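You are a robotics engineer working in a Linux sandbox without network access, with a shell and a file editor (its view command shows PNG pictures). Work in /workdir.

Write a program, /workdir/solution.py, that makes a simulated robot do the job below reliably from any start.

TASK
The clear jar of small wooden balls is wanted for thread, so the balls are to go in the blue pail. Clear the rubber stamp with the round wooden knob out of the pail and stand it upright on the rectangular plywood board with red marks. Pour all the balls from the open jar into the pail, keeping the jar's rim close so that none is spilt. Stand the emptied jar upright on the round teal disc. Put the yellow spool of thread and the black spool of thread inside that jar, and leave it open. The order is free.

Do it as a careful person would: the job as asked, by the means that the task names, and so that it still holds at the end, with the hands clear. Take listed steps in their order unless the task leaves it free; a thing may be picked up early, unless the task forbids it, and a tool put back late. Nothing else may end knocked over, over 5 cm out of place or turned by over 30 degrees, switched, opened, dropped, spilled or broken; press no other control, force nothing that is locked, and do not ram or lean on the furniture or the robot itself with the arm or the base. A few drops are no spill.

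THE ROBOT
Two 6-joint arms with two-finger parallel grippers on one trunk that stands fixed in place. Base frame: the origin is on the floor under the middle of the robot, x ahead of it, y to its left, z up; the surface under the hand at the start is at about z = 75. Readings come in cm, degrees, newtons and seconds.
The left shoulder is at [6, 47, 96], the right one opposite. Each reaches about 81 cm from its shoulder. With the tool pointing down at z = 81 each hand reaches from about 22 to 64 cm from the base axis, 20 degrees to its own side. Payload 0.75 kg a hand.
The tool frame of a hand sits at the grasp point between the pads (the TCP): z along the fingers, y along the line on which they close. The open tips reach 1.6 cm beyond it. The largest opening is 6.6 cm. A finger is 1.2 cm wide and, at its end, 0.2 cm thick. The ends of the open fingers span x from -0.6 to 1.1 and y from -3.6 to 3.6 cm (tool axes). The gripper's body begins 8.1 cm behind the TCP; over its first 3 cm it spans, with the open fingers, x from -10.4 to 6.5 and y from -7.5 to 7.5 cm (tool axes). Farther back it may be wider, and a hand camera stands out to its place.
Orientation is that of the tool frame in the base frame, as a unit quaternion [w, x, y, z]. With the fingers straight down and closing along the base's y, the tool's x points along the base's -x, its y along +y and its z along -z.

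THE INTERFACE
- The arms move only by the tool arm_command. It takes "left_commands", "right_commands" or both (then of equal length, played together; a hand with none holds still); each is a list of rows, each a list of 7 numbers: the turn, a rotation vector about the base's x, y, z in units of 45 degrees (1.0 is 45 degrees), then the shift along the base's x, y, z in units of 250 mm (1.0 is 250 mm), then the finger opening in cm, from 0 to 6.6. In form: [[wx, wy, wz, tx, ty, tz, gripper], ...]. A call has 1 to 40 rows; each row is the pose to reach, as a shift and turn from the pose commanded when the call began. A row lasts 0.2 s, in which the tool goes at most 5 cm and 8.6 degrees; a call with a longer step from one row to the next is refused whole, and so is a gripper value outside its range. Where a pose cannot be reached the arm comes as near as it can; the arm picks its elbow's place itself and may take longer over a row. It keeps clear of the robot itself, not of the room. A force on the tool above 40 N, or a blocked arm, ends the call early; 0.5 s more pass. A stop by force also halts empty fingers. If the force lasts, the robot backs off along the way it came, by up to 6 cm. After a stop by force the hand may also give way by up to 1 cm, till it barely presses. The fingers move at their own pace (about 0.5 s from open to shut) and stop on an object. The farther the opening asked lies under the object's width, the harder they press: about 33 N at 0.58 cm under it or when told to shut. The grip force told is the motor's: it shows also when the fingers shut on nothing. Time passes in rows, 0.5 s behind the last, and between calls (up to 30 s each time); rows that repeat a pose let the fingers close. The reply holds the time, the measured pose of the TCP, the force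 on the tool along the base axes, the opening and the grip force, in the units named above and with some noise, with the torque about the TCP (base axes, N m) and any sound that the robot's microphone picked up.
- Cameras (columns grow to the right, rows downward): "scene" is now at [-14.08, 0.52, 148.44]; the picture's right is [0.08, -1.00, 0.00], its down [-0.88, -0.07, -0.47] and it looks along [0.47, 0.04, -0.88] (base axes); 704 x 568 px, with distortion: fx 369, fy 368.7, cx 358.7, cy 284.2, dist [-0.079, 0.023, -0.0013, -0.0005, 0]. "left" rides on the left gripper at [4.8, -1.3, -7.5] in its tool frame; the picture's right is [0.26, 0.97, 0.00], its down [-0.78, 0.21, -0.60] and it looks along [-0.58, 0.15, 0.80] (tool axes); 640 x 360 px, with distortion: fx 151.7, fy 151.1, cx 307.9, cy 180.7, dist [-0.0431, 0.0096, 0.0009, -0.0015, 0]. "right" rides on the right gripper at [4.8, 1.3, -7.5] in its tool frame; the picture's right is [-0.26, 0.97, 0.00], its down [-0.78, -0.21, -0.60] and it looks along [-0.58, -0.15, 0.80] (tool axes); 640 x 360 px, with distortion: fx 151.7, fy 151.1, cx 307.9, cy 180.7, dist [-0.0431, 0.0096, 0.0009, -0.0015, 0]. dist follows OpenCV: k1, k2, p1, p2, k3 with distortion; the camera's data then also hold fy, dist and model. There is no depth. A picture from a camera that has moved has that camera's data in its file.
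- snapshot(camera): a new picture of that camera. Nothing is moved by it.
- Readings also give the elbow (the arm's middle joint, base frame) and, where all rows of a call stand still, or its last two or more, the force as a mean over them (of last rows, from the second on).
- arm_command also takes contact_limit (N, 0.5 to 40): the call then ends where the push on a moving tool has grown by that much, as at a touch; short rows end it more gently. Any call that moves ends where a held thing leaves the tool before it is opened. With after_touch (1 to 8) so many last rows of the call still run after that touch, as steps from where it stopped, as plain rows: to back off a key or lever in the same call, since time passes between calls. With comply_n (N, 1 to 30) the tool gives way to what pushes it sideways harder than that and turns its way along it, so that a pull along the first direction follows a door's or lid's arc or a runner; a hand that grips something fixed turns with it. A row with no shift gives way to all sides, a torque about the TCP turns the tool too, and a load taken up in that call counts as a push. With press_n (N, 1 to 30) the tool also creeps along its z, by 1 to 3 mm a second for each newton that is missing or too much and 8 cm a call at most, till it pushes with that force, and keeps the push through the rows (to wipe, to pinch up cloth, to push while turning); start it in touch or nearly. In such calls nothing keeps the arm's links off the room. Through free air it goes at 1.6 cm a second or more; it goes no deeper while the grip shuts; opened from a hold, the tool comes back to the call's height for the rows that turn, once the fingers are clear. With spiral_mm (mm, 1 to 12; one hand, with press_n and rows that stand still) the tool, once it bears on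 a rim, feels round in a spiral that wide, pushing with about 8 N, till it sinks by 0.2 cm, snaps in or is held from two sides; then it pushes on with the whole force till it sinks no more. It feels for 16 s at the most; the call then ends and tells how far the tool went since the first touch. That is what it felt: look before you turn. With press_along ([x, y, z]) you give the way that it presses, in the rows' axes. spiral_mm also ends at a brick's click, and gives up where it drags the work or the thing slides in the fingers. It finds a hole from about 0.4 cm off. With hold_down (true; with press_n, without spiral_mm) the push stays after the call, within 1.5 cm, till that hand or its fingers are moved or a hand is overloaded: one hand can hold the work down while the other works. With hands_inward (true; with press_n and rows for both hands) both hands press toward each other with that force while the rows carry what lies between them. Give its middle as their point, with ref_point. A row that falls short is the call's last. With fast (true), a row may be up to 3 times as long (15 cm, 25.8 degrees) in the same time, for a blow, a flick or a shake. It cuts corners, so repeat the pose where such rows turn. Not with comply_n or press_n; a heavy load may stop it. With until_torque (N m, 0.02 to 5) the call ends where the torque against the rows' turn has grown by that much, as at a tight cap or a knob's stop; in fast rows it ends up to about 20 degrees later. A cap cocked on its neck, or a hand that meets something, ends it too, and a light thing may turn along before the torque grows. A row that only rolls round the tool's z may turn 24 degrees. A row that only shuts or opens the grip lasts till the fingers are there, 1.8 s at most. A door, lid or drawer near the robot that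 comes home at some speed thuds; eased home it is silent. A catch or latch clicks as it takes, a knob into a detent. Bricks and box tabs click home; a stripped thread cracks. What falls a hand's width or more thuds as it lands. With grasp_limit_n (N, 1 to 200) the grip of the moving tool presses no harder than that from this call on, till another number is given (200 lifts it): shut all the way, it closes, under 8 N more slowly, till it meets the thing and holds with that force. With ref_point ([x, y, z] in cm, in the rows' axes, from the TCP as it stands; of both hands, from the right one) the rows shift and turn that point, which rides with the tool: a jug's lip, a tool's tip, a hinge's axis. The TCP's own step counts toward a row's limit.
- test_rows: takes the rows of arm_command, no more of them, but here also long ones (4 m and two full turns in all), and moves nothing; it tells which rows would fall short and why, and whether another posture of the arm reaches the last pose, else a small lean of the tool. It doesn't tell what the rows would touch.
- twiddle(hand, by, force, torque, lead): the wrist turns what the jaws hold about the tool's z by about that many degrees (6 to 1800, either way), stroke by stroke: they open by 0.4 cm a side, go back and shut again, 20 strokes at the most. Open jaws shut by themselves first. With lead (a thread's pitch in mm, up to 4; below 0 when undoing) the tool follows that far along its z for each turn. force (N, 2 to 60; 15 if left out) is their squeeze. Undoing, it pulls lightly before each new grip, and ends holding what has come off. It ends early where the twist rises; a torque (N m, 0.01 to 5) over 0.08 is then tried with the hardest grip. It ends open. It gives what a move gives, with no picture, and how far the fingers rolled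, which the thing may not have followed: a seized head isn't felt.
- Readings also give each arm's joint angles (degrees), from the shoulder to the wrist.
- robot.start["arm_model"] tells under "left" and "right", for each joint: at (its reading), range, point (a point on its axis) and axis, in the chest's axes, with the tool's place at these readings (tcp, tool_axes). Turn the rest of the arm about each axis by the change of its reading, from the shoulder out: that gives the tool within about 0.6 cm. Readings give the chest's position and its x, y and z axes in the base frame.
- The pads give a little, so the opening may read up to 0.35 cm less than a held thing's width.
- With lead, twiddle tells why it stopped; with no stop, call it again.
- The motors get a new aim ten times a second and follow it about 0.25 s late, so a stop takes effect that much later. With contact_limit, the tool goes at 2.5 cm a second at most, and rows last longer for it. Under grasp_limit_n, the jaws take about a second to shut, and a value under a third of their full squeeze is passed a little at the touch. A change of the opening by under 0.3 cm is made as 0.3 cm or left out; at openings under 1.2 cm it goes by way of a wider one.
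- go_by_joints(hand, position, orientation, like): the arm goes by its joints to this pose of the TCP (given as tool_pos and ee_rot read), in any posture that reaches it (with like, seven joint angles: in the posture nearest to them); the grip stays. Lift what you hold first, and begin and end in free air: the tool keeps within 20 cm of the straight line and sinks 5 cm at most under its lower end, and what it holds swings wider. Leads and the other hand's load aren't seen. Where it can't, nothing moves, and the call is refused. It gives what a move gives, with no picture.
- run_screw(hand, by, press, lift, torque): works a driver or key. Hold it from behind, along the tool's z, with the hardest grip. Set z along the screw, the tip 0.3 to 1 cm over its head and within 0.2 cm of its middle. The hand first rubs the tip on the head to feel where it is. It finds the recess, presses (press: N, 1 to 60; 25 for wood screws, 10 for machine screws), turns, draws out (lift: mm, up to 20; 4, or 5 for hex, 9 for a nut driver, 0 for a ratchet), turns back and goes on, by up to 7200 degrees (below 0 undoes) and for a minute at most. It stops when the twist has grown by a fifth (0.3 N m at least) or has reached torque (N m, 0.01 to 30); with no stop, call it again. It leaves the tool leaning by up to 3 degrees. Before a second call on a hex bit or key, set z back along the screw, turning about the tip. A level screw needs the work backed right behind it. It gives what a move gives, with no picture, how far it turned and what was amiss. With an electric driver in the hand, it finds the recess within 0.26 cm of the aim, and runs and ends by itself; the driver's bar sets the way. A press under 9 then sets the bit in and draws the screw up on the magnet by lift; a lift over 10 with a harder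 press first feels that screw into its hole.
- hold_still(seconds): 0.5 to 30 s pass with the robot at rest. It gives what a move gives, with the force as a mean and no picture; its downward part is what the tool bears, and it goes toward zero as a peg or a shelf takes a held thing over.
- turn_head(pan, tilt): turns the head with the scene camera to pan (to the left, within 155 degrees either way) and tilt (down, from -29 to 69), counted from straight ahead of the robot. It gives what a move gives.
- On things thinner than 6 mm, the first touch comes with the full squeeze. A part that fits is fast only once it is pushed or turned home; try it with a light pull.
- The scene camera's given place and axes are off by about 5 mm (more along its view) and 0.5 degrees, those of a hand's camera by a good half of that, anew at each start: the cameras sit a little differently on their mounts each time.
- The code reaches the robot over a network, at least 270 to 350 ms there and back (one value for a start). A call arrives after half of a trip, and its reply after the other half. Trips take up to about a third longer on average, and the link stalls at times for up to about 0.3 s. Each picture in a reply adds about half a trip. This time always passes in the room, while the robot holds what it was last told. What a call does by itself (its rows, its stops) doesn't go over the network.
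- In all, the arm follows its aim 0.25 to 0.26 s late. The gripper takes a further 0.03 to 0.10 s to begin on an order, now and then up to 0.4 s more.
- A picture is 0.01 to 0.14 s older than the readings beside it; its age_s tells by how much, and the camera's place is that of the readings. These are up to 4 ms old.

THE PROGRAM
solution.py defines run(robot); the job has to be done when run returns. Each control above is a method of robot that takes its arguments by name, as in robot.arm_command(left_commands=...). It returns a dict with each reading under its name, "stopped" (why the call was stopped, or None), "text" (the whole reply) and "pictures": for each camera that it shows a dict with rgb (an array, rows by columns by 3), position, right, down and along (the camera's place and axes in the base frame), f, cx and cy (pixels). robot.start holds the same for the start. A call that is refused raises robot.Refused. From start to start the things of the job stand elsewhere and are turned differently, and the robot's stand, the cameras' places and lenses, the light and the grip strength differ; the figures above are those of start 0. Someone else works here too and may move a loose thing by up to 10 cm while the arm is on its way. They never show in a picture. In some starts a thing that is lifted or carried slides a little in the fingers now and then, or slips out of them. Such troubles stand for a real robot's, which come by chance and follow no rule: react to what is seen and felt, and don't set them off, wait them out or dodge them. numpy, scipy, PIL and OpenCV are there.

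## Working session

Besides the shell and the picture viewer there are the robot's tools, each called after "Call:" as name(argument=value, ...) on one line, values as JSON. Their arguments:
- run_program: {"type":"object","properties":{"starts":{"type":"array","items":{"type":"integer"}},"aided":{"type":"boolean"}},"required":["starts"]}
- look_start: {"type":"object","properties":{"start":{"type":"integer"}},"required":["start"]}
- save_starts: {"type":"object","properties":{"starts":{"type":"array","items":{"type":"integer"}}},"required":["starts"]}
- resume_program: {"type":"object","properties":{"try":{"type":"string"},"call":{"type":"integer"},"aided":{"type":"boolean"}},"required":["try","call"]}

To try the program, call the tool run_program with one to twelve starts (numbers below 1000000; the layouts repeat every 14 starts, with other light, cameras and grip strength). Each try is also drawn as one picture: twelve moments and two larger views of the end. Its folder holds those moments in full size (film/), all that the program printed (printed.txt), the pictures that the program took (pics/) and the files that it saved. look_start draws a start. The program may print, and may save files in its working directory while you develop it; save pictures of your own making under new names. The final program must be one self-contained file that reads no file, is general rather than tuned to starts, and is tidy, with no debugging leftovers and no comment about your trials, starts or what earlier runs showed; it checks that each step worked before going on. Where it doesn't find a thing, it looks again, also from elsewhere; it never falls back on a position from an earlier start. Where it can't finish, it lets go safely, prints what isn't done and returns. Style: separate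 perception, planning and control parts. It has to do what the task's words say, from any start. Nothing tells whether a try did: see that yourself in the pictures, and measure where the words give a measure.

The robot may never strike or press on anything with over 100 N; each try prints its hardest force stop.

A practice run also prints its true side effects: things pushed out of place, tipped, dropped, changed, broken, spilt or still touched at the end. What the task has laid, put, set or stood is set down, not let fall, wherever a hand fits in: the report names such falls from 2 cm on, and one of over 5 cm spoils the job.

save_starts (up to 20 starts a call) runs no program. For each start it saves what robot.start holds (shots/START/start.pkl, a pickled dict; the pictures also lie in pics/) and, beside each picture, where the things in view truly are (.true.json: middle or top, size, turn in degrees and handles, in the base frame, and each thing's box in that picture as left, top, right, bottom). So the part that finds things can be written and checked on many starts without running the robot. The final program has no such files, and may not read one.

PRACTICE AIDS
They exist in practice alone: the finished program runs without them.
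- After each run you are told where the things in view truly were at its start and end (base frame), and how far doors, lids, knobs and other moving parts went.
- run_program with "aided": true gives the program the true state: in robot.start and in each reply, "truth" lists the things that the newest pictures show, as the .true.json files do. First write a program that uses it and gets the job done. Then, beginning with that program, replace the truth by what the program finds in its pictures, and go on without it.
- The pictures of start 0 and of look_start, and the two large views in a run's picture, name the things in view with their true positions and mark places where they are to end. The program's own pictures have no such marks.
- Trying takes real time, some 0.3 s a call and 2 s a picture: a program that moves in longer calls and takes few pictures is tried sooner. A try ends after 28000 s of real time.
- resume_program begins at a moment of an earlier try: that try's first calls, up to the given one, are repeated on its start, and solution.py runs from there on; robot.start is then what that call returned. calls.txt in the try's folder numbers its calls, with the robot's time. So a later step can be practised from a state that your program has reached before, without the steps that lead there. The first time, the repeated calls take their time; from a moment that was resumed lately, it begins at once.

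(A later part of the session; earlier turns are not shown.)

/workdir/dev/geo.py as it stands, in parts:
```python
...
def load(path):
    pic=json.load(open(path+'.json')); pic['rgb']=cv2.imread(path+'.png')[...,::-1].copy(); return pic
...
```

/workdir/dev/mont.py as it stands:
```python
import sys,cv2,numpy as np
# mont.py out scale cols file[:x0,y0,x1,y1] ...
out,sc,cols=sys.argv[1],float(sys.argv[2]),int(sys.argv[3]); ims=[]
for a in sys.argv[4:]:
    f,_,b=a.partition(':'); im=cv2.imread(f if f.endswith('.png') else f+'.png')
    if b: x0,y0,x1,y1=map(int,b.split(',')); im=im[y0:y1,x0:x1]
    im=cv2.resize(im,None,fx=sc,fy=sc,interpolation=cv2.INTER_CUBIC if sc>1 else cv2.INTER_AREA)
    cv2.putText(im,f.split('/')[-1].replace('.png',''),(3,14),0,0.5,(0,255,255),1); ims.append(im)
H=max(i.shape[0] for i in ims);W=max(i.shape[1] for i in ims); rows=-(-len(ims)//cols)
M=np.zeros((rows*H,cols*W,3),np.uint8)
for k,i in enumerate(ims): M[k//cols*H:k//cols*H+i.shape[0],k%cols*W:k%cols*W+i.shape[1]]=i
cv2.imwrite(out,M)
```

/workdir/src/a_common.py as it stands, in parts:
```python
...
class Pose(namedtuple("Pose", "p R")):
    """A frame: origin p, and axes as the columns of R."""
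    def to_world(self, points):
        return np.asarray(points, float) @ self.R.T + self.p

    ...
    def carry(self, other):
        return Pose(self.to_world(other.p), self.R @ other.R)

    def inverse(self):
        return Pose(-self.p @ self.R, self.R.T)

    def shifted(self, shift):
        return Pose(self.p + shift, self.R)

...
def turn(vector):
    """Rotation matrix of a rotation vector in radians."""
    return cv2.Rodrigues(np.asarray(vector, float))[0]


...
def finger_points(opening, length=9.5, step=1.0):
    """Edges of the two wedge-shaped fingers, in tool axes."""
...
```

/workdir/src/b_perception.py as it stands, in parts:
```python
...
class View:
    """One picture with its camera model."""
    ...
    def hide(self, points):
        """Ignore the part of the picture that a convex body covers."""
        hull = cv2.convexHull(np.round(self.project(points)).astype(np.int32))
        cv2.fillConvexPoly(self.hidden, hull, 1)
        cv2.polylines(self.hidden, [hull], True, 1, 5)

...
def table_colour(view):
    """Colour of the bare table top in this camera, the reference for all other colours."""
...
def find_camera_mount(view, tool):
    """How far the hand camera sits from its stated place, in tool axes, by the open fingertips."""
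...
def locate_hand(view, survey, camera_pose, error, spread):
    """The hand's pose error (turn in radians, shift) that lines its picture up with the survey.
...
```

View /workdir/start0/pics/000_scene.png

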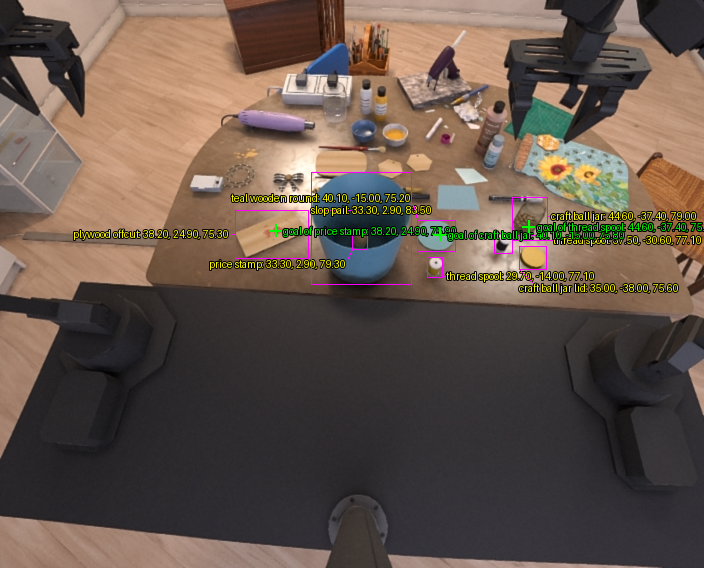

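```bash
cd /workdir && ls runs/*/pics | head -150 && cat runs/003_start0/printed.txt | cut -c1-220 && cat dev/t_scene.py
```

```text
runs/002_start0/pics:
000_left.json
000_left.png
000_right.json
000_right.png
000_scene.json
000_scene.png
002_scene.json
002_scene.png
003_left.json
003_left.png
005_left.json
005_left.png
007_left.json
007_left.png
008_scene.json
008_scene.png
013_right.json
013_right.png
014_scene.json
014_scene.png
016_right.json
016_right.png
018_right.json
018_right.png
021_right.json
021_right.png
023_right.json
023_right.png
025_right.json
025_right.png
031_scene.json
031_scene.png
033_scene.json
033_scene.png
035_scene.json
035_scene.png

runs/003_start0/pics:
000_left.json
000_left.png
000_right.json
000_right.png
000_scene.json
000_scene.png
002_right.json
002_right.png
005_right.json
005_right.png
007_right.json
007_right.png
009_right.json
009_right.png
012_right.json
012_right.png
047_right.json
047_right.png
049_right.json
049_right.png
052_right.json
052_right.png
054_right.json
054_right.png
055_scene.json
055_scene.png
060_scene.json
060_scene.png
062_scene.json
062_scene.png
064_scene.json
064_scene.png

runs/004_start9/pics:
000_left.json
000_left.png
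000_right.json
000_right.png
000_scene.json
000_scene.png
002_scene.json
002_scene.png
004_scene.json
004_scene.png
007_scene.json
007_scene.png
008_right.json
008_right.png
011_scene.json
011_scene.png
012_right.json
012_right.png
015_scene.json
015_scene.png
016_right.json
016_right.png
020_scene.json
020_scene.png
021_right.json
021_right.png
025_scene.json
025_scene.png
026_right.json
026_right.png
top right cmd [ 49.26 -38.44  94.  ] err [-0.62 -0.17  0.  ] rot [ 0.6  0.8 -0.2] stop None F [-15.8, -1.7, -0.9] w 6.6 pics [] t 3.3 real 4.8
top right cmd [ 49.26 -38.44  86.5 ] err [-0.2  -0.08  0.47] rot [ 0.7 -0.1 -0.3] stop None F [1.6, 0.2, 6.1] w 6.6 pics [] t 5.4 real 2.6
top right cmd [ 44.6 -38.3  86.5] err [-0.42 -0.4  -0.82] rot [ 0.4  1.8 -0.1] stop None F [16.7, 2.2, -2.5] w 6.6 pics [] t 7.3 real 2.0
spool right cmd [ 37.5 -31.5  86.5] err [-0.26 -0.38 -0.59] rot [ 0.2  1.4 -0.1] stop None F [12.8, 6.0, -3.0] w 6.6 pics [] t 9.5 real 3.3
spool right cmd [ 37.5 -31.5  82. ] err [-0.18 -0.26  0.66] rot [ 0.9 -0.4 -0.1] stop None F [3.5, 1.5, 6.4] w 6.6 pics [] t 11.5 real 2.2
up right cmd [ 37.5 -31.5  88. ] err [-0.76 -0.5  -0.84] rot [ 0.   1.7 -0.1] stop None F [-1.1, -1.2, -8.6] w 6.6 pics [] t 13.8 real 2.6
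step right cmd [ 37.5 -31.5  87.7] err [-0.66 -0.44 -0.52] rot [ 0.   1.5 -0.1] stop None F [4.0, 1.8, -2.8] w 6.6 pics [] t 15.0 real 1.7
step right cmd [ 37.5 -31.5  87.4] err [-0.5  -0.39 -0.18] rot [ 0.2  1.  -0.1] stop None F [3.0, 2.0, -1.2] w 6.6 pics [] t 16.2 real 1.5
step right cmd [ 37.5 -31.5  87.1] err [-0.27 -0.26  0.08] rot [ 0.7  0.3 -0.1] stop None F [5.0, 2.6, 3.3] w 6.6 pics [] t 17.4 real 1.6
step right cmd [ 37.5 -31.5  86.8] err [-0.22 -0.24  0.29] rot [ 0.7 -0.  -0.1] stop None F [5.6, 1.0, 4.7] w 6.6 pics [] t 18.7 real 2.1
step right cmd [ 37.5 -31.5  87.1] err [-0.28 -0.27 -0.  ] rot [ 0.7  0.2 -0.1] stop None F [-0.6, -0.9, -1.3] w 6.6 pics [] t 19.9 real 1.6
step right cmd [ 37.5 -31.5  87.4] err [-0.45 -0.34 -0.3 ] rot [ 0.5  0.6 -0.1] stop None F [0.0, -1.6, -4.4] w 6.6 pics [] t 21.1 real 1.6
step right cmd [ 37.5 -31.5  87.7] err [-0.64 -0.41 -0.57] rot [ 0.2  1.2 -0.1] stop None F [-4.0, -2.8, -6.7] w 6.6 pics [] t 22.3 real 1.4
step right cmd [ 37.5 -31.5  88. ] err [-0.66 -0.41 -0.76] rot [ 0.   1.5 -0.1] stop None F [-4.2, -2.9, -7.9] w 6.6 pics [] t 23.5 real 1.6
step right cmd [ 37.5 -31.2  88. ] err [-0.6  -0.51 -0.63] rot [ 0.1  1.3 -0.1] stop None F [-4.6, -3.7, -6.9] w 6.6 pics [] t 24.7 real 2.0
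step right cmd [ 37.5 -30.9  88. ] err [-0.54 -0.47 -0.48] rot [ 0.2  1.  -0.1] stop None F [-6.6, -3.9, -5.3] w 6.6 pics [] t 25.9 real 1.6
step right cmd [ 37.5 -30.6  88. ] err [-0.63 -0.47 -0.42] rot [ 0.2  1.  -0.1] stop None F [-6.4, -4.2, -6.0] w 6.6 pics [] t 27.2 real 1.6
step right cmd [ 37.5 -30.3  88. ] err [-0.55 -0.5  -0.27] rot [ 0.4  0.7 -0.1] stop None F [-7.7, -4.8, -3.8] w 6.6 pics [] t 28.4 real 1.6
step right cmd [ 37.5 -30.6  88. ] err [-0.47 -0.25 -0.24] rot [ 0.5  0.8 -0.1] stop None F [-4.5, -0.5, -1.6] w 6.6 pics [] t 29.6 real 1.5
step right cmd [ 37.5 -30.9  88. ] err [-0.37 -0.13 -0.25] rot [ 0.5  0.6 -0.1] stop None F [2.8, 2.8, -0.9] w 6.6 pics [] t 30.8 real 1.8
step right cmd [ 37.5 -31.2  88. ] err [-0.38 -0.09 -0.33] rot [ 0.4  0.7 -0.1] stop None F [11.2, 6.4, 0.6] w 6.6 pics [] t 32.1 real 1.7
step right cmd [ 37.5 -31.5  88. ] err [-0.38 -0.2  -0.44] rot [ 0.2  1.  -0.2] stop None F [12.9, 7.0, -2.3] w 6.6 pics [] t 33.3 real 1.5
step right cmd [ 37.8 -31.5  88. ] err [-0.63 -0.31 -0.43] rot [ 0.2  1.  -0.2] stop None F [-2.8, 0.1, -2.7] w 6.6 pics [] t 34.5 real 1.5
step right cmd [ 38.1 -31.5  88. ] err [-0.61 -0.29 -0.25] rot [ 0.5  0.6 -0.1] stop None F [-10.2, -3.7, -3.5] w 6.6 pics [] t 35.7 real 1.8
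step right cmd [ 38.4 -31.5  88. ] err [-0.55 -0.3   0.05] rot [ 0.5  0.3 -0.1] stop None F [-12.9, -4.9, -1.1] w 6.6 pics [] t 36.9 real 1.9
step right cmd [ 38.7 -31.5  88. ] err [-0.57 -0.29  0.11] rot [ 0.7  0.3 -0.1] stop None F [-13.6, -3.6, -1.1] w 6.6 pics [] t 38.1 real 1.6
step right cmd [ 38.4 -31.5  88. ] err [-0.25 -0.29  0.12] rot [ 0.7  0.2 -0.1] stop None F [0.4, -0.2, 1.8] w 6.6 pics [] t 39.3 real 1.9
step right cmd [ 38.1 -31.5  88. ] err [-0.08 -0.3   0.  ] rot [0.5 0.4 0. ] stop None F [9.6, 2.2, 1.2] w 6.6 pics [] t 40.5 real 1.6
step right cmd [ 37.8 -31.5  88. ] err [-0.18 -0.32 -0.26] rot [0.2 0.8 0. ] stop None F [12.5, 4.5, 1.3] w 6.6 pics [] t 41.7 real 1.6
step right cmd [ 37.5 -31.5  88. ] err [-0.26 -0.33 -0.53] rot [ 0.1  1.3 -0.1] stop None F [14.8, 5.7, -2.3] w 6.6 pics [] t 42.9 real 1.8
[-0.33 -0.32 -0.54]
up right cmd [ 44.6 -38.3  97. ] err [-0.41 -0.17 -1.23] rot [0.2 2.1 0.3] stop None F [-1.6, 0.5, -9.6] w 6.6 pics [] t 47.7 real 2.2
ik [ 11. -10.   0. 152.  -6. -22.   4.]
neg joints [11.2, -8.3, 0.0, 151.4, -7.5, -21.4, 5.4] [ 0.    0.05 -0.92] [-0.3  1.7  0.4] 50.4 []
near right cmd [ 38.78 -39.75  86.  ] err [0.06 0.14 0.08] rot [0.  0.2 0.2] stop None F [5.5, 1.3, 9.7] w 6.6 pics [] t 52.5 real 2.3
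[11.0, 6.0, 0.0, 159.8, -4.0, -45.6, 1.2]
near right cmd [ 38.78 -39.75  82.5 ] err [-0.46 -0.01 -0.21] rot [-0.1  1.   0. ] stop None F [-4.6, -2.4, 10.4] w 6.6 pics [] t 54.4 real 2.2
[10.9, 18.5, 0.0, 159.9, -3.3, -57.5, 0.3]
near right cmd [ 40.23 -39.39  81.5 ] err [-0.44 -0.04 -0.27] rot [-0.   1.   0.1] stop None F [-5.0, -3.3, 10.9] w 6.6 pics [] t 56.0 real 2.0
[11.3, 22.2, 0.0, 156.5, -2.9, -57.7, 0.2]
up right cmd [ 38.78 -39.75  95.  ] err [-0.54 -0.18 -1.26] rot [-0.4  2.   0.3] stop None F [0.3, -1.0, -13.3] w 6.6 pics [] t 58.9 real 3.1
[10.3, -19.5, 0.0, 156.5, -12.8, -15.3, 10.4]
pour right cmd [ 36.  -5. 103.] err [-0.07 -0.64 -0.97] rot [-1.2  0.6 -0.2] stop None F [-5.6, -11.6, 3.0] w 6.6 pics [] t 62.4 real 4.3
[60.0, 7.7, 0.0, 126.0, 24.0, -39.6, -17.6]
pour right cmd [ 36.  -5. 103.] err [-0.11 -0.29 -0.8 ] rot [-0.6  0.7  0.2] stop None F [-4.2, -8.8, 3.3] w 6.6 pics [] t 65.4 real 4.6
[60.1, 8.0, 0.0, 125.4, 23.9, -39.7, -77.2]
pour right cmd [ 36.  -5. 103.] err [-0.01 -0.29 -0.89] rot [-1.   0.7 -0.2] stop None F [-3.4, -6.9, 2.1] w 6.6 pics [] t 69.1 real 4.1
[60.2, 8.1, 0.0, 125.2, 24.7, -39.5, -138.0]
pour right cmd [ 36.  -5. 103.] err [-0.11 -0.18 -0.81] rot [-0.7  0.9 -0.1] stop None F [-6.7, -9.9, 0.1] w 6.6 pics [] t 71.8 real 2.9
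[60.4, 8.1, 0.0, 125.1, 24.6, -39.5, -167.7]
import json,pickle,sys,time,collections
exec(open('src/a_common.py').read()+open('src/b_perception.py').read())
np.set_printoptions(suppress=True,linewidth=200,precision=2)
E=collections.defaultdict(list);S=collections.defaultdict(list);TT=collections.defaultdict(float)
N=int(sys.argv[1]) if len(sys.argv)>1 else 60
for s in range(N):
    st=pickle.load(open(f'shots/{s}/start.pkl','rb')); T=json.load(open(f'shots/{s}/pics/000_scene.true.json'))['things']
    v=View(st['pictures']['scene']); v.table=table_colour(v)
    e0=None
    for n,tn,f in [('disc','teal wooden round',find_disc),('pail','slop pail',find_pail),('board','plywood offcut',find_board),('jar','craft ball jar',find_full_jar),('yellow','thread spool',lambda v:find_spool(v,'yellow')),('black','thread spool',lambda v:find_spool(v,'black'))]:
        t=time.time(); p=f(v); TT[n]+=time.time()-t; S[n].append(v.score)
        if p is None: print(s,n,'None',v.score); continue
        e=min([(p-t['centre'])[:2] for t in T if t['name']==tn],key=np.linalg.norm)
        if e0 is None: e0=e
        elif np.linalg.norm(e-e0)>1.2: print(s,n,'off',e-e0,v.score)
        E[n].append(e if n=='disc' else e-e0)
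for n in E: print(n,'mean',np.mean(E[n],0),'sd',np.std(E[n],0),'max',np.abs(E[n]).max(0),'score',np.percentile(S[n],[0,10,50,100]),'t %.2f'%(TT[n]/N))
```

```bash
cd /workdir && python3 dev/mont.py /tmp/m.png 1.0 2 runs/002_start0/pics/003_left.png runs/002_start0/pics/005_left.png runs/002_start0/pics/007_left.png runs/003_start0/pics/005_right.png runs/003_start0/pics/009_right.png runs/003_start0/pics/012_right.png runs/003_start0/pics/049_right.png runs/003_start0/pics/054_right.png
```

```text
(no output)
```

View /tmp/m.png

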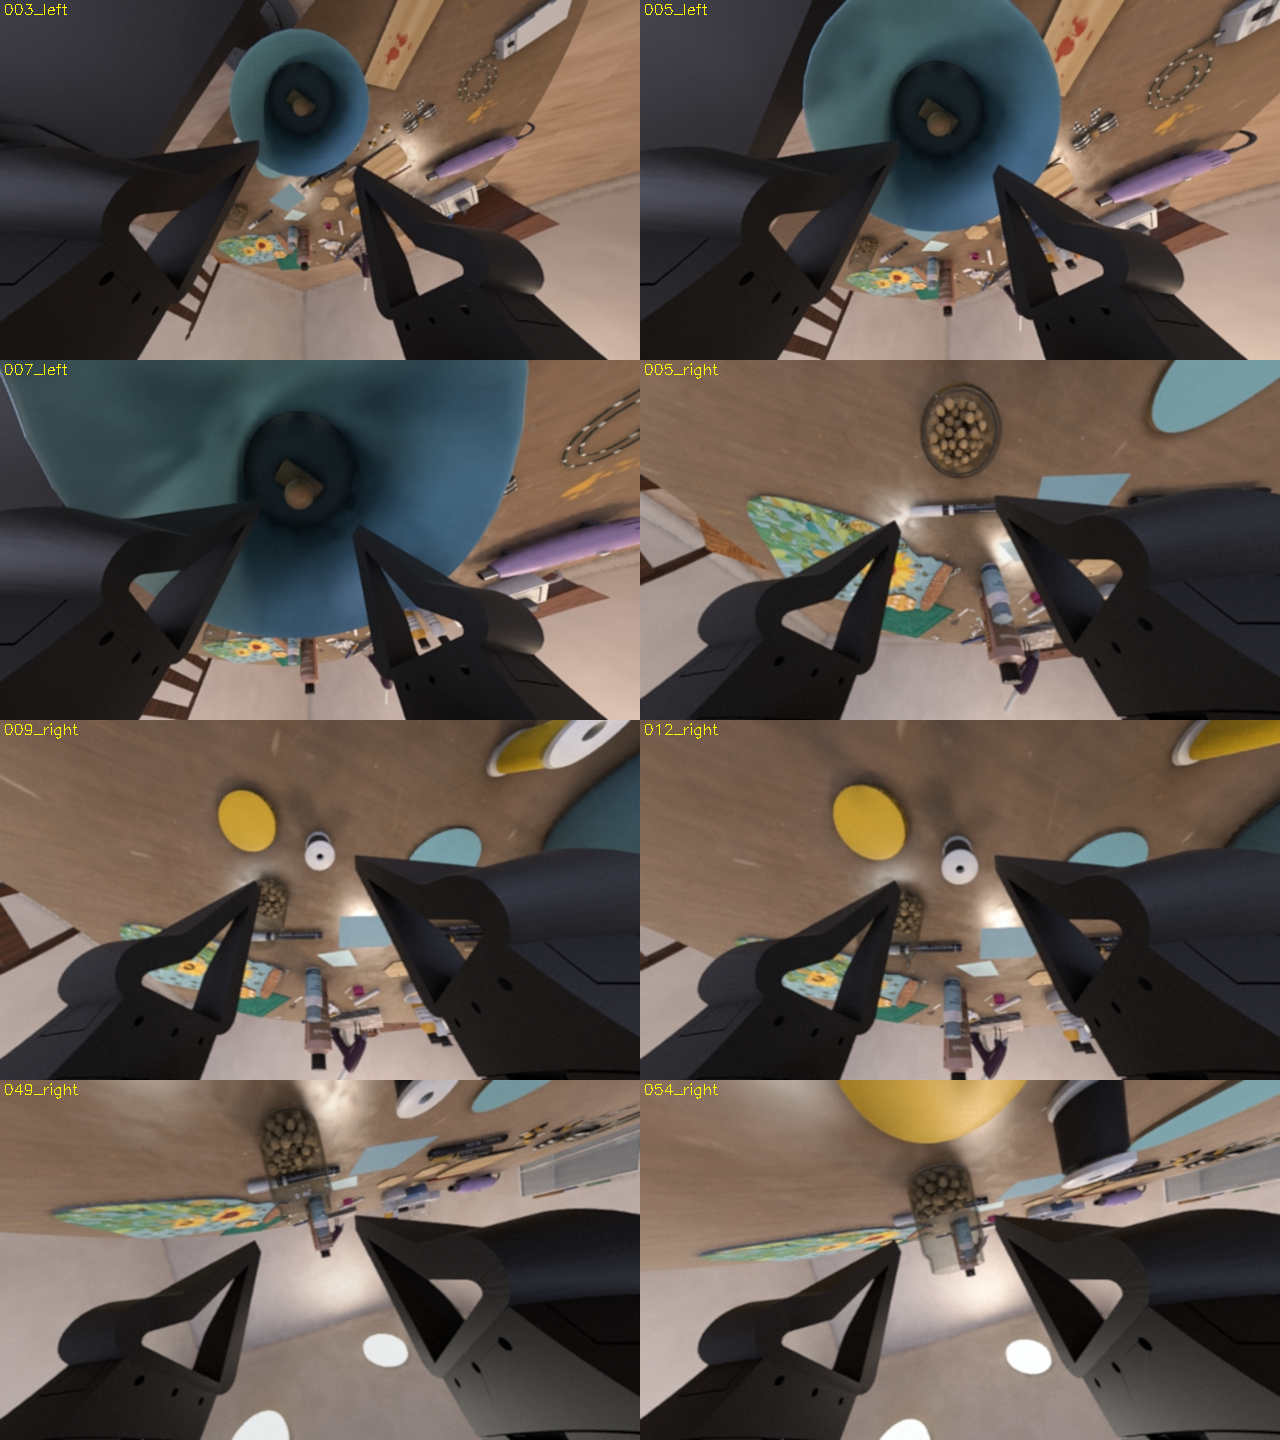

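```bash
cd /workdir && cat > dev/t_hand.py <<'EOF'
import json,pickle,sys,time,collections
exec(open('src/a_common.py').read()+open('src/b_perception.py').read())
np.set_printoptions(suppress=True,linewidth=200,precision=2)
def read(st,h):
    w,x,y,z=st[h+'_ee_rot']; return Pose(np.array(st[h+'_tool_pos']),Rotation.from_quat([x,y,z,w]).as_matrix())
for s in range(int(sys.argv[1]),int(sys.argv[2])):
    st=pickle.load(open(f'shots/{s}/start.pkl','rb'))
    sv=View(st['pictures']['scene'])
    for h in ('left','right'):
        v=View(st['pictures'][h]); tool=read(st,h)
        t=time.time(); sh,q=find_camera_mount(v,tool); t1=time.time()-t
        mount=tool.inverse().carry(v.pose).shifted(sh)
        v.pose=tool.carry(mount)
        F=finger_points(6.6,7)
        for side in (-1,1): v.hide(tool.to_world(F[F[:,1]*side>0]))
        try: tc=table_colour(v)
        except Setback: tc=None
        t=time.time()
        e=locate_hand(v,sv,lambda e:Pose(tool.p+e[3:],turn(e[:3])@tool.R).carry(mount),np.zeros(6),np.r_[[np.radians(4)]*3,[.9]*3])
        print(s,h,tool.p,'mount',sh,'%.2f'%q,'table',tc,'err',None if e is None else (np.degrees(e[:3]),e[3:]),getattr(v,'matches',0),'t %.2f %.2f'%(t1,time.time()-t))
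        if s==0: cv2.imwrite(f'/tmp/h_{h}.png',(v.rgb[...,::-1]+v.hidden[...,None]*np.array([0,0,70])).clip(0,255).astype(np.uint8))
EOF
python3 dev/t_hand.py 0 28; python3 dev/mont.py /tmp/m.png 1.0 2 /tmp/h_left.png /tmp/h_right.png; cat shots/0/pics/000_left.json
```

```text
0 left [ 30.03  46.99 116.21] mount [ 0.23 -0.04  0.12] 0.95 table [122.78  95.9   75.38] err (array([3.2 , 1.39, 3.18]), array([-0.29,  0.05,  0.1 ])) 27 t 0.03 0.62
0 right [ 28.12 -21.64 116.71] mount [-0.06  0.22  0.07] 0.95 table [131.33 104.02  83.72] err (array([-0.44, -1.58, -0.12]), array([ 0.31,  1.  , -0.46])) 38 t 0.02 0.54
1 left [ 26.55  11.84 116.62] mount [ 0.14 -0.1  -0.34] 0.81 table [115.09  92.07  75.51] err (array([0.44, 0.57, 1.97]), array([0.36, 0.46, 0.09])) 14 t 0.03 0.52
1 right [ 26.26 -12.29 116.74] mount [-0.35  0.23 -0.04] 0.90 table [121.56  94.24  77.89] err (array([ 2.53,  0.74, -4.38]), array([0.29, 0.94, 0.07])) 38 t 0.02 0.50
2 left [ 30.09  46.97 119.44] mount [ 0.19 -0.09 -0.2 ] 0.98 table [118.32  89.99  71.65] err (array([ 4.39, -2.13, -3.48]), array([0.32, 0.09, 0.52])) 15 t 0.02 0.56
2 right [ 27.23 -22.71 119.72] mount [-0.42 -0.2   0.31] 0.98 table [114.24  89.74  71.33] err (array([ 2.62, -1.8 , -0.55]), array([-0.05,  0.63, -0.05])) 34 t 0.02 0.49
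3 left [ 30.05  46.99 116.46] mount [ 0.04 -0.11 -0.39] 1.00 table [127.92 100.67  82.34] err (array([ 5.38, -0.18,  3.19]), array([-0.08,  0.11, -0.17])) 21 t 0.02 0.55
3 right [ 27.61 -22.25 116.8 ] mount [-0.16  0.09 -0.02] 0.93 table [114.59  90.66  74.12] err (array([ 1.36, -1.11, -0.28]), array([ 0.47, -0.02,  0.13])) 41 t 0.02 0.48
4 left [ 27.36   9.68 116.67] mount [-0.42 -0.04  0.1 ] 0.83 table [137.19 112.12  93.54] err (array([-0.24,  3.52, -1.27]), array([0.27, 0.9 , 0.32])) 28 t 0.02 0.53
4 right [ 27.63  -8.94 116.61] mount [-0.2  -0.06  0.13] 0.98 table [125.71 105.3   87.8 ] err (array([-0.29, -1.78,  0.97]), array([0.11, 0.41, 0.06])) 48 t 0.02 0.60
5 left [ 27.27   9.92 116.63] mount [ 0.68  0.06 -1.08] 0.98 table [121.    98.13  79.83] err None 10 t 0.02 0.58
5 right [ 26.83 -10.94 116.66] mount [ 0.05 -0.34  0.1 ] 0.71 table [135.92 103.77  83.47] err (array([-1.77, -3.36,  0.11]), array([ 0.81,  0.46, -0.25])) 34 t 0.02 0.54
6 left [ 27.39   9.7  116.61] mount [ 0.22 -0.05 -0.38] 0.98 table [128.22 102.5   83.15] err (array([-2.23,  1.85, -5.8 ]), array([-1.03, -0.11,  0.25])) 22 t 0.02 0.49
6 right [ 27.03 -10.59 116.61] mount [-0.1   0.26 -0.17] 0.93 table [132.04 107.05  87.39] err (array([-1.45,  2.58, -0.5 ]), array([-0.68, -0.6 ,  0.3 ])) 28 t 0.02 0.49
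7 left [ 30.05  46.99 116.41] mount [ 0.1  -0.11  0.36] 0.98 table [131.4  103.46  84.04] err None 10 t 0.02 0.55
7 right [ 28.94 -20.4  116.74] mount [-0.11  0.03 -0.4 ] 0.98 table [139.47 111.15  91.56] err (array([-1.35,  0.15,  0.52]), array([ 0.47, -0.51,  0.1 ])) 28 t 0.02 0.54
8 left [ 30.05  46.96 116.23] mount [-0.01 -0.05 -0.09] 0.95 table [112.22  87.52  70.03] err None 10 t 0.02 0.51
8 right [ 30.8  -17.64 116.69] mount [-0.18  0.11  0.16] 0.98 table [124.13  98.56  78.57] err (array([-0.33, -3.15, -2.64]), array([0.13, 0.33, 0.1 ])) 37 t 0.02 0.55
9 left [ 27.22  10.06 116.63] mount [ 0.17  0.14 -0.16] 0.93 table [125.02 100.95  81.96] err (array([ 1.96,  1.35, -2.66]), array([ 0.11,  0.28, -0.08])) 13 t 0.02 0.56
9 right [ 26.2  -12.49 116.64] mount [ 0.11  0.31 -0.27] 0.98 table [125.88 103.43  83.87] err (array([ 1.09,  0.26, -2.13]), array([ 0.46,  0.72, -0.41])) 40 t 0.02 0.51
10 left [ 30.05  46.97 116.36] mount [-0.12  0.03 -0.21] 1.00 table [95.1  72.6  55.36] err None 8 t 0.02 0.49
10 right [ 26.76 -11.28 116.65] mount [ 0.55  0.08 -0.41] 0.90 table [117.43  91.27  71.  ] err (array([ 0.69, -0.48, -3.72]), array([ 0.41,  0.49, -0.35])) 54 t 0.02 0.51
11 left [ 26.22  12.43 116.62] mount [ 0.23  0.11 -0.24] 1.00 table [109.42  87.97  74.71] err None 9 t 0.02 0.52
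11 right [ 27.37  -9.79 116.6 ] mount [-0.26 -0.28 -0.01] 0.98 table [96.69 80.03 69.  ] err (array([-1.98, -1.02, -3.62]), array([ 0.81, -0.68,  0.37])) 29 t 0.02 0.48
12 left [ 30.04  47.02 116.59] mount [-0.14  0.11 -0.15] 1.00 table [120.77  91.21  72.23] err (array([-1.43, -2.84,  2.36]), array([0.25, 0.64, 0.05])) 15 t 0.02 0.47
12 right [ 27.83 -21.95 116.79] mount [-0.49 -0.02  0.4 ] 0.93 table [120.65  91.63  70.62] err (array([0.31, 0.29, 0.23]), array([ 0.99, -0.24, -0.13])) 41 t 0.02 0.47
13 left [ 30.02  47.01 116.5 ] mount [-0.02  0.13 -0.2 ] 1.00 table [152.13 121.42  98.89] err (array([-2.19,  0.55,  4.57]), array([-0.06,  0.57,  0.31])) 31 t 0.02 0.53
13 right [ 30.71 -33.18 116.8 ] mount [ 0.25  0.05 -0.43] 0.98 table [133.98 108.05  86.72] err (array([ 1.38,  1.47, -2.72]), array([ 0.14, -0.09,  0.05])) 28 t 0.02 0.49
14 left [ 30.07  47.   116.36] mount [-0.08  0.04 -0.53] 0.98 table [143.95 124.93 106.61] err (array([3.46, 0.54, 2.83]), array([-0.13,  0.32,  0.54])) 16 t 0.02 0.56
14 right [ 28.35 -30.82 116.77] mount [ 0.48  0.24 -0.58] 1.00 table [135.19 109.99  88.98] err (array([-0.39, -1.74, -0.41]), array([ 0.66,  0.92, -0.35])) 30 t 0.02 0.45
15 left [ 29.99  47.02 116.47] mount [ 0.13  0.26 -0.09] 0.95 table [123.89  97.12  78.06] err (array([-0.53,  0.15,  1.67]), array([ 0.07,  0.06, -0.06])) 13 t 0.02 0.46
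15 right [ 26.6  -11.49 116.64] mount [ 0.14 -0.11 -0.21] 0.90 table [127.42 100.82  82.09] err (array([ 1.77,  0.04, -4.55]), array([0.22, 0.09, 0.34])) 33 t 0.02 0.44
16 left [ 30.06  46.95 116.44] mount [-0.29 -0.05  0.32] 1.00 table [139.06 114.75  92.73] err None 9 t 0.02 0.46
16 right [ 27.57 -22.28 116.73] mount [ 0.06  0.01 -0.13] 0.98 table [142.73 110.92  85.49] err (array([ 2.52, -1.81, -0.67]), array([-0.06,  0.82, -0.12])) 31 t 0.02 0.47
17 left [ 30.04  46.98 116.46] mount [-0.47  0.19  0.66] 0.98 table [129.51  99.31  76.38] err (array([ 5.48, -0.24,  3.41]), array([ 0.23,  0.33, -0.11])) 16 t 0.02 0.46
17 right [ 27.34 -22.59 116.75] mount [-0.13 -0.18  0.01] 0.90 table [127.61 100.88  77.23] err (array([ 1.62, -1.8 , -0.6 ]), array([ 0.37,  0.63, -0.21])) 33 t 0.02 0.47
18 left [ 26.25  12.35 116.69] mount [ 0.26  0.01 -0.25] 0.93 table [114.75  85.83  64.25] err (array([ 0.19,  3.44, -1.66]), array([ 0.53,  0.84, -0.09])) 29 t 0.02 0.50
18 right [ 26.37 -12.16 116.66] mount [0.26 0.23 0.17] 0.98 table [131.92 101.46  79.73] err (array([-0.03, -2.29,  0.91]), array([ 0.47,  0.81, -0.2 ])) 42 t 0.02 0.54
19 left [ 30.02  47.02 116.1 ] mount [-0.47  0.3   0.09] 0.95 table [126.89 105.8   86.03] err None 10 t 0.02 0.59
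19 right [ 30.77 -17.44 116.66] mount [ 0.1   0.11 -0.19] 1.00 table [117.    94.23  77.88] err (array([-2.41, -2.86,  0.9 ]), array([ 0.2 ,  0.67, -0.07])) 32 t 0.02 0.70
20 left [ 27.77   8.61 116.55] mount [ 0.24  0.4  -0.3 ] 0.98 table [140.46 113.07  88.53] err (array([-2.04,  0.34, -5.44]), array([-0.27, -0.32,  0.36])) 24 t 0.02 0.50
20 right [ 26.46 -11.88 116.64] mount [-0.43  0.    0.28] 1.00 table [146.51 114.34  91.5 ] err (array([-1.01,  1.05, -0.05]), array([ 0.46, -0.89,  0.57])) 39 t 0.02 0.50
21 left [ 30.06  46.98 116.39] mount [-0.06  0.01  0.05] 0.90 table [103.09  81.27  65.16] err None 10 t 0.02 0.51
21 right [ 26.05 -12.81 116.7 ] mount [-0.13 -0.3   0.29] 0.95 table [119.9   96.59  80.21] err (array([-0.94, -0.25,  0.55]), array([ 0.49, -0.24, -0.06])) 37 t 0.02 0.51
22 left [ 30.05  46.96 116.31] mount [ 0.2   0.26 -0.42] 1.00 table [117.86  90.76  72.25] err None 11 t 0.02 0.46
22 right [ 29.54 -19.6  116.75] mount [ 0.3   0.17 -0.2 ] 0.95 table [130.66 102.38  81.94] err (array([-0.44, -2.14, -2.65]), array([ 0.12,  0.46, -0.06])) 43 t 0.02 0.52
23 left [ 27.11  10.39 116.62] mount [ 0.09  0.02 -0.58] 0.90 table [114.96  87.47  69.56] err (array([ 0.18,  1.49, -3.63]), array([-0.31,  0.33,  0.36])) 16 t 0.02 0.65
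23 right [ 28.93 -20.47 116.73] mount [ 0.07  0.09 -0.3 ] 0.98 table [99.92 79.99 65.86] err (array([ 0.6 ,  0.18, -2.19]), array([-0.07, -0.48,  0.45])) 39 t 0.02 0.68
24 left [ 30.04  46.97 116.38] mount [ 0.33  0.21 -0.48] 0.98 table [119.88  94.28  78.59] err (array([ 2.03,  1.01, -0.36]), array([0.18, 0.46, 0.14])) 14 t 0.02 0.57
24 right [ 30.68 -17.84 116.68] mount [-0.6  -0.12 -0.17] 0.98 table [122.5   95.94  78.85] err (array([ 0.29, -1.34, -2.87]), array([ 0.08,  0.33, -0.15])) 40 t 0.02 0.60
25 left [ 30.05  47.01 116.28] mount [0.2  0.23 0.36] 0.98 table [107.77  84.38  70.22] err None 10 t 0.02 0.62
25 right [ 26.1  -12.64 116.66] mount [0.1  0.05 0.03] 0.93 table [117.21  97.72  83.93] err (array([-2.7 , -1.72, -3.2 ]), array([ 0.38, -0.67,  0.06])) 36 t 0.02 0.52
26 left [ 30.03  47.03 116.6 ] mount [ 0.48  0.22 -0.58] 0.98 table [118.12  99.46  84.28] err (array([-1.34, -0.72,  3.8 ]), array([-0.49,  1.02,  0.34])) 19 t 0.02 0.50
26 right [ 27.23 -22.67 116.8 ] mount [ 0.05  0.06 -0.24] 0.95 table [113.67  92.2   75.89] err (array([0.07, 1.35, 0.46]), array([0.26, 0.48, 0.03])) 32 t 0.02 0.49
27 left [ 30.02  47.04 116.48] mount [ 0.06  0.44 -0.16] 0.98 table [128.76 103.23  87.62] err (array([-2.2 , -0.2 ,  5.18]), array([-0.23,  0.39,  0.04])) 16 t 0.02 0.54
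27 right [ 31.04 -32.27 116.8 ] mount [0.4  0.2  0.19] 0.95 table [109.81  81.21  61.55] err (array([ 1.53,  1.75, -2.96]), array([ 0.4 , -0.24,  0.16])) 33 t 0.02 0.54
{"position": [25.3, 45.7, 123.67], "right": [-0.256, 0.9667, 0.0043], "down": [0.7808, 0.2041, 0.5906], "along": [0.57, 0.1545, -0.807], "f": 151.7, "cx": 307.9, "cy": 180.7, "fy": 151.1, "dist": [-0.0431, 0.0096, 0.0009, -0.0015, 0], "model": "radial", "age_s": 0.033}
```

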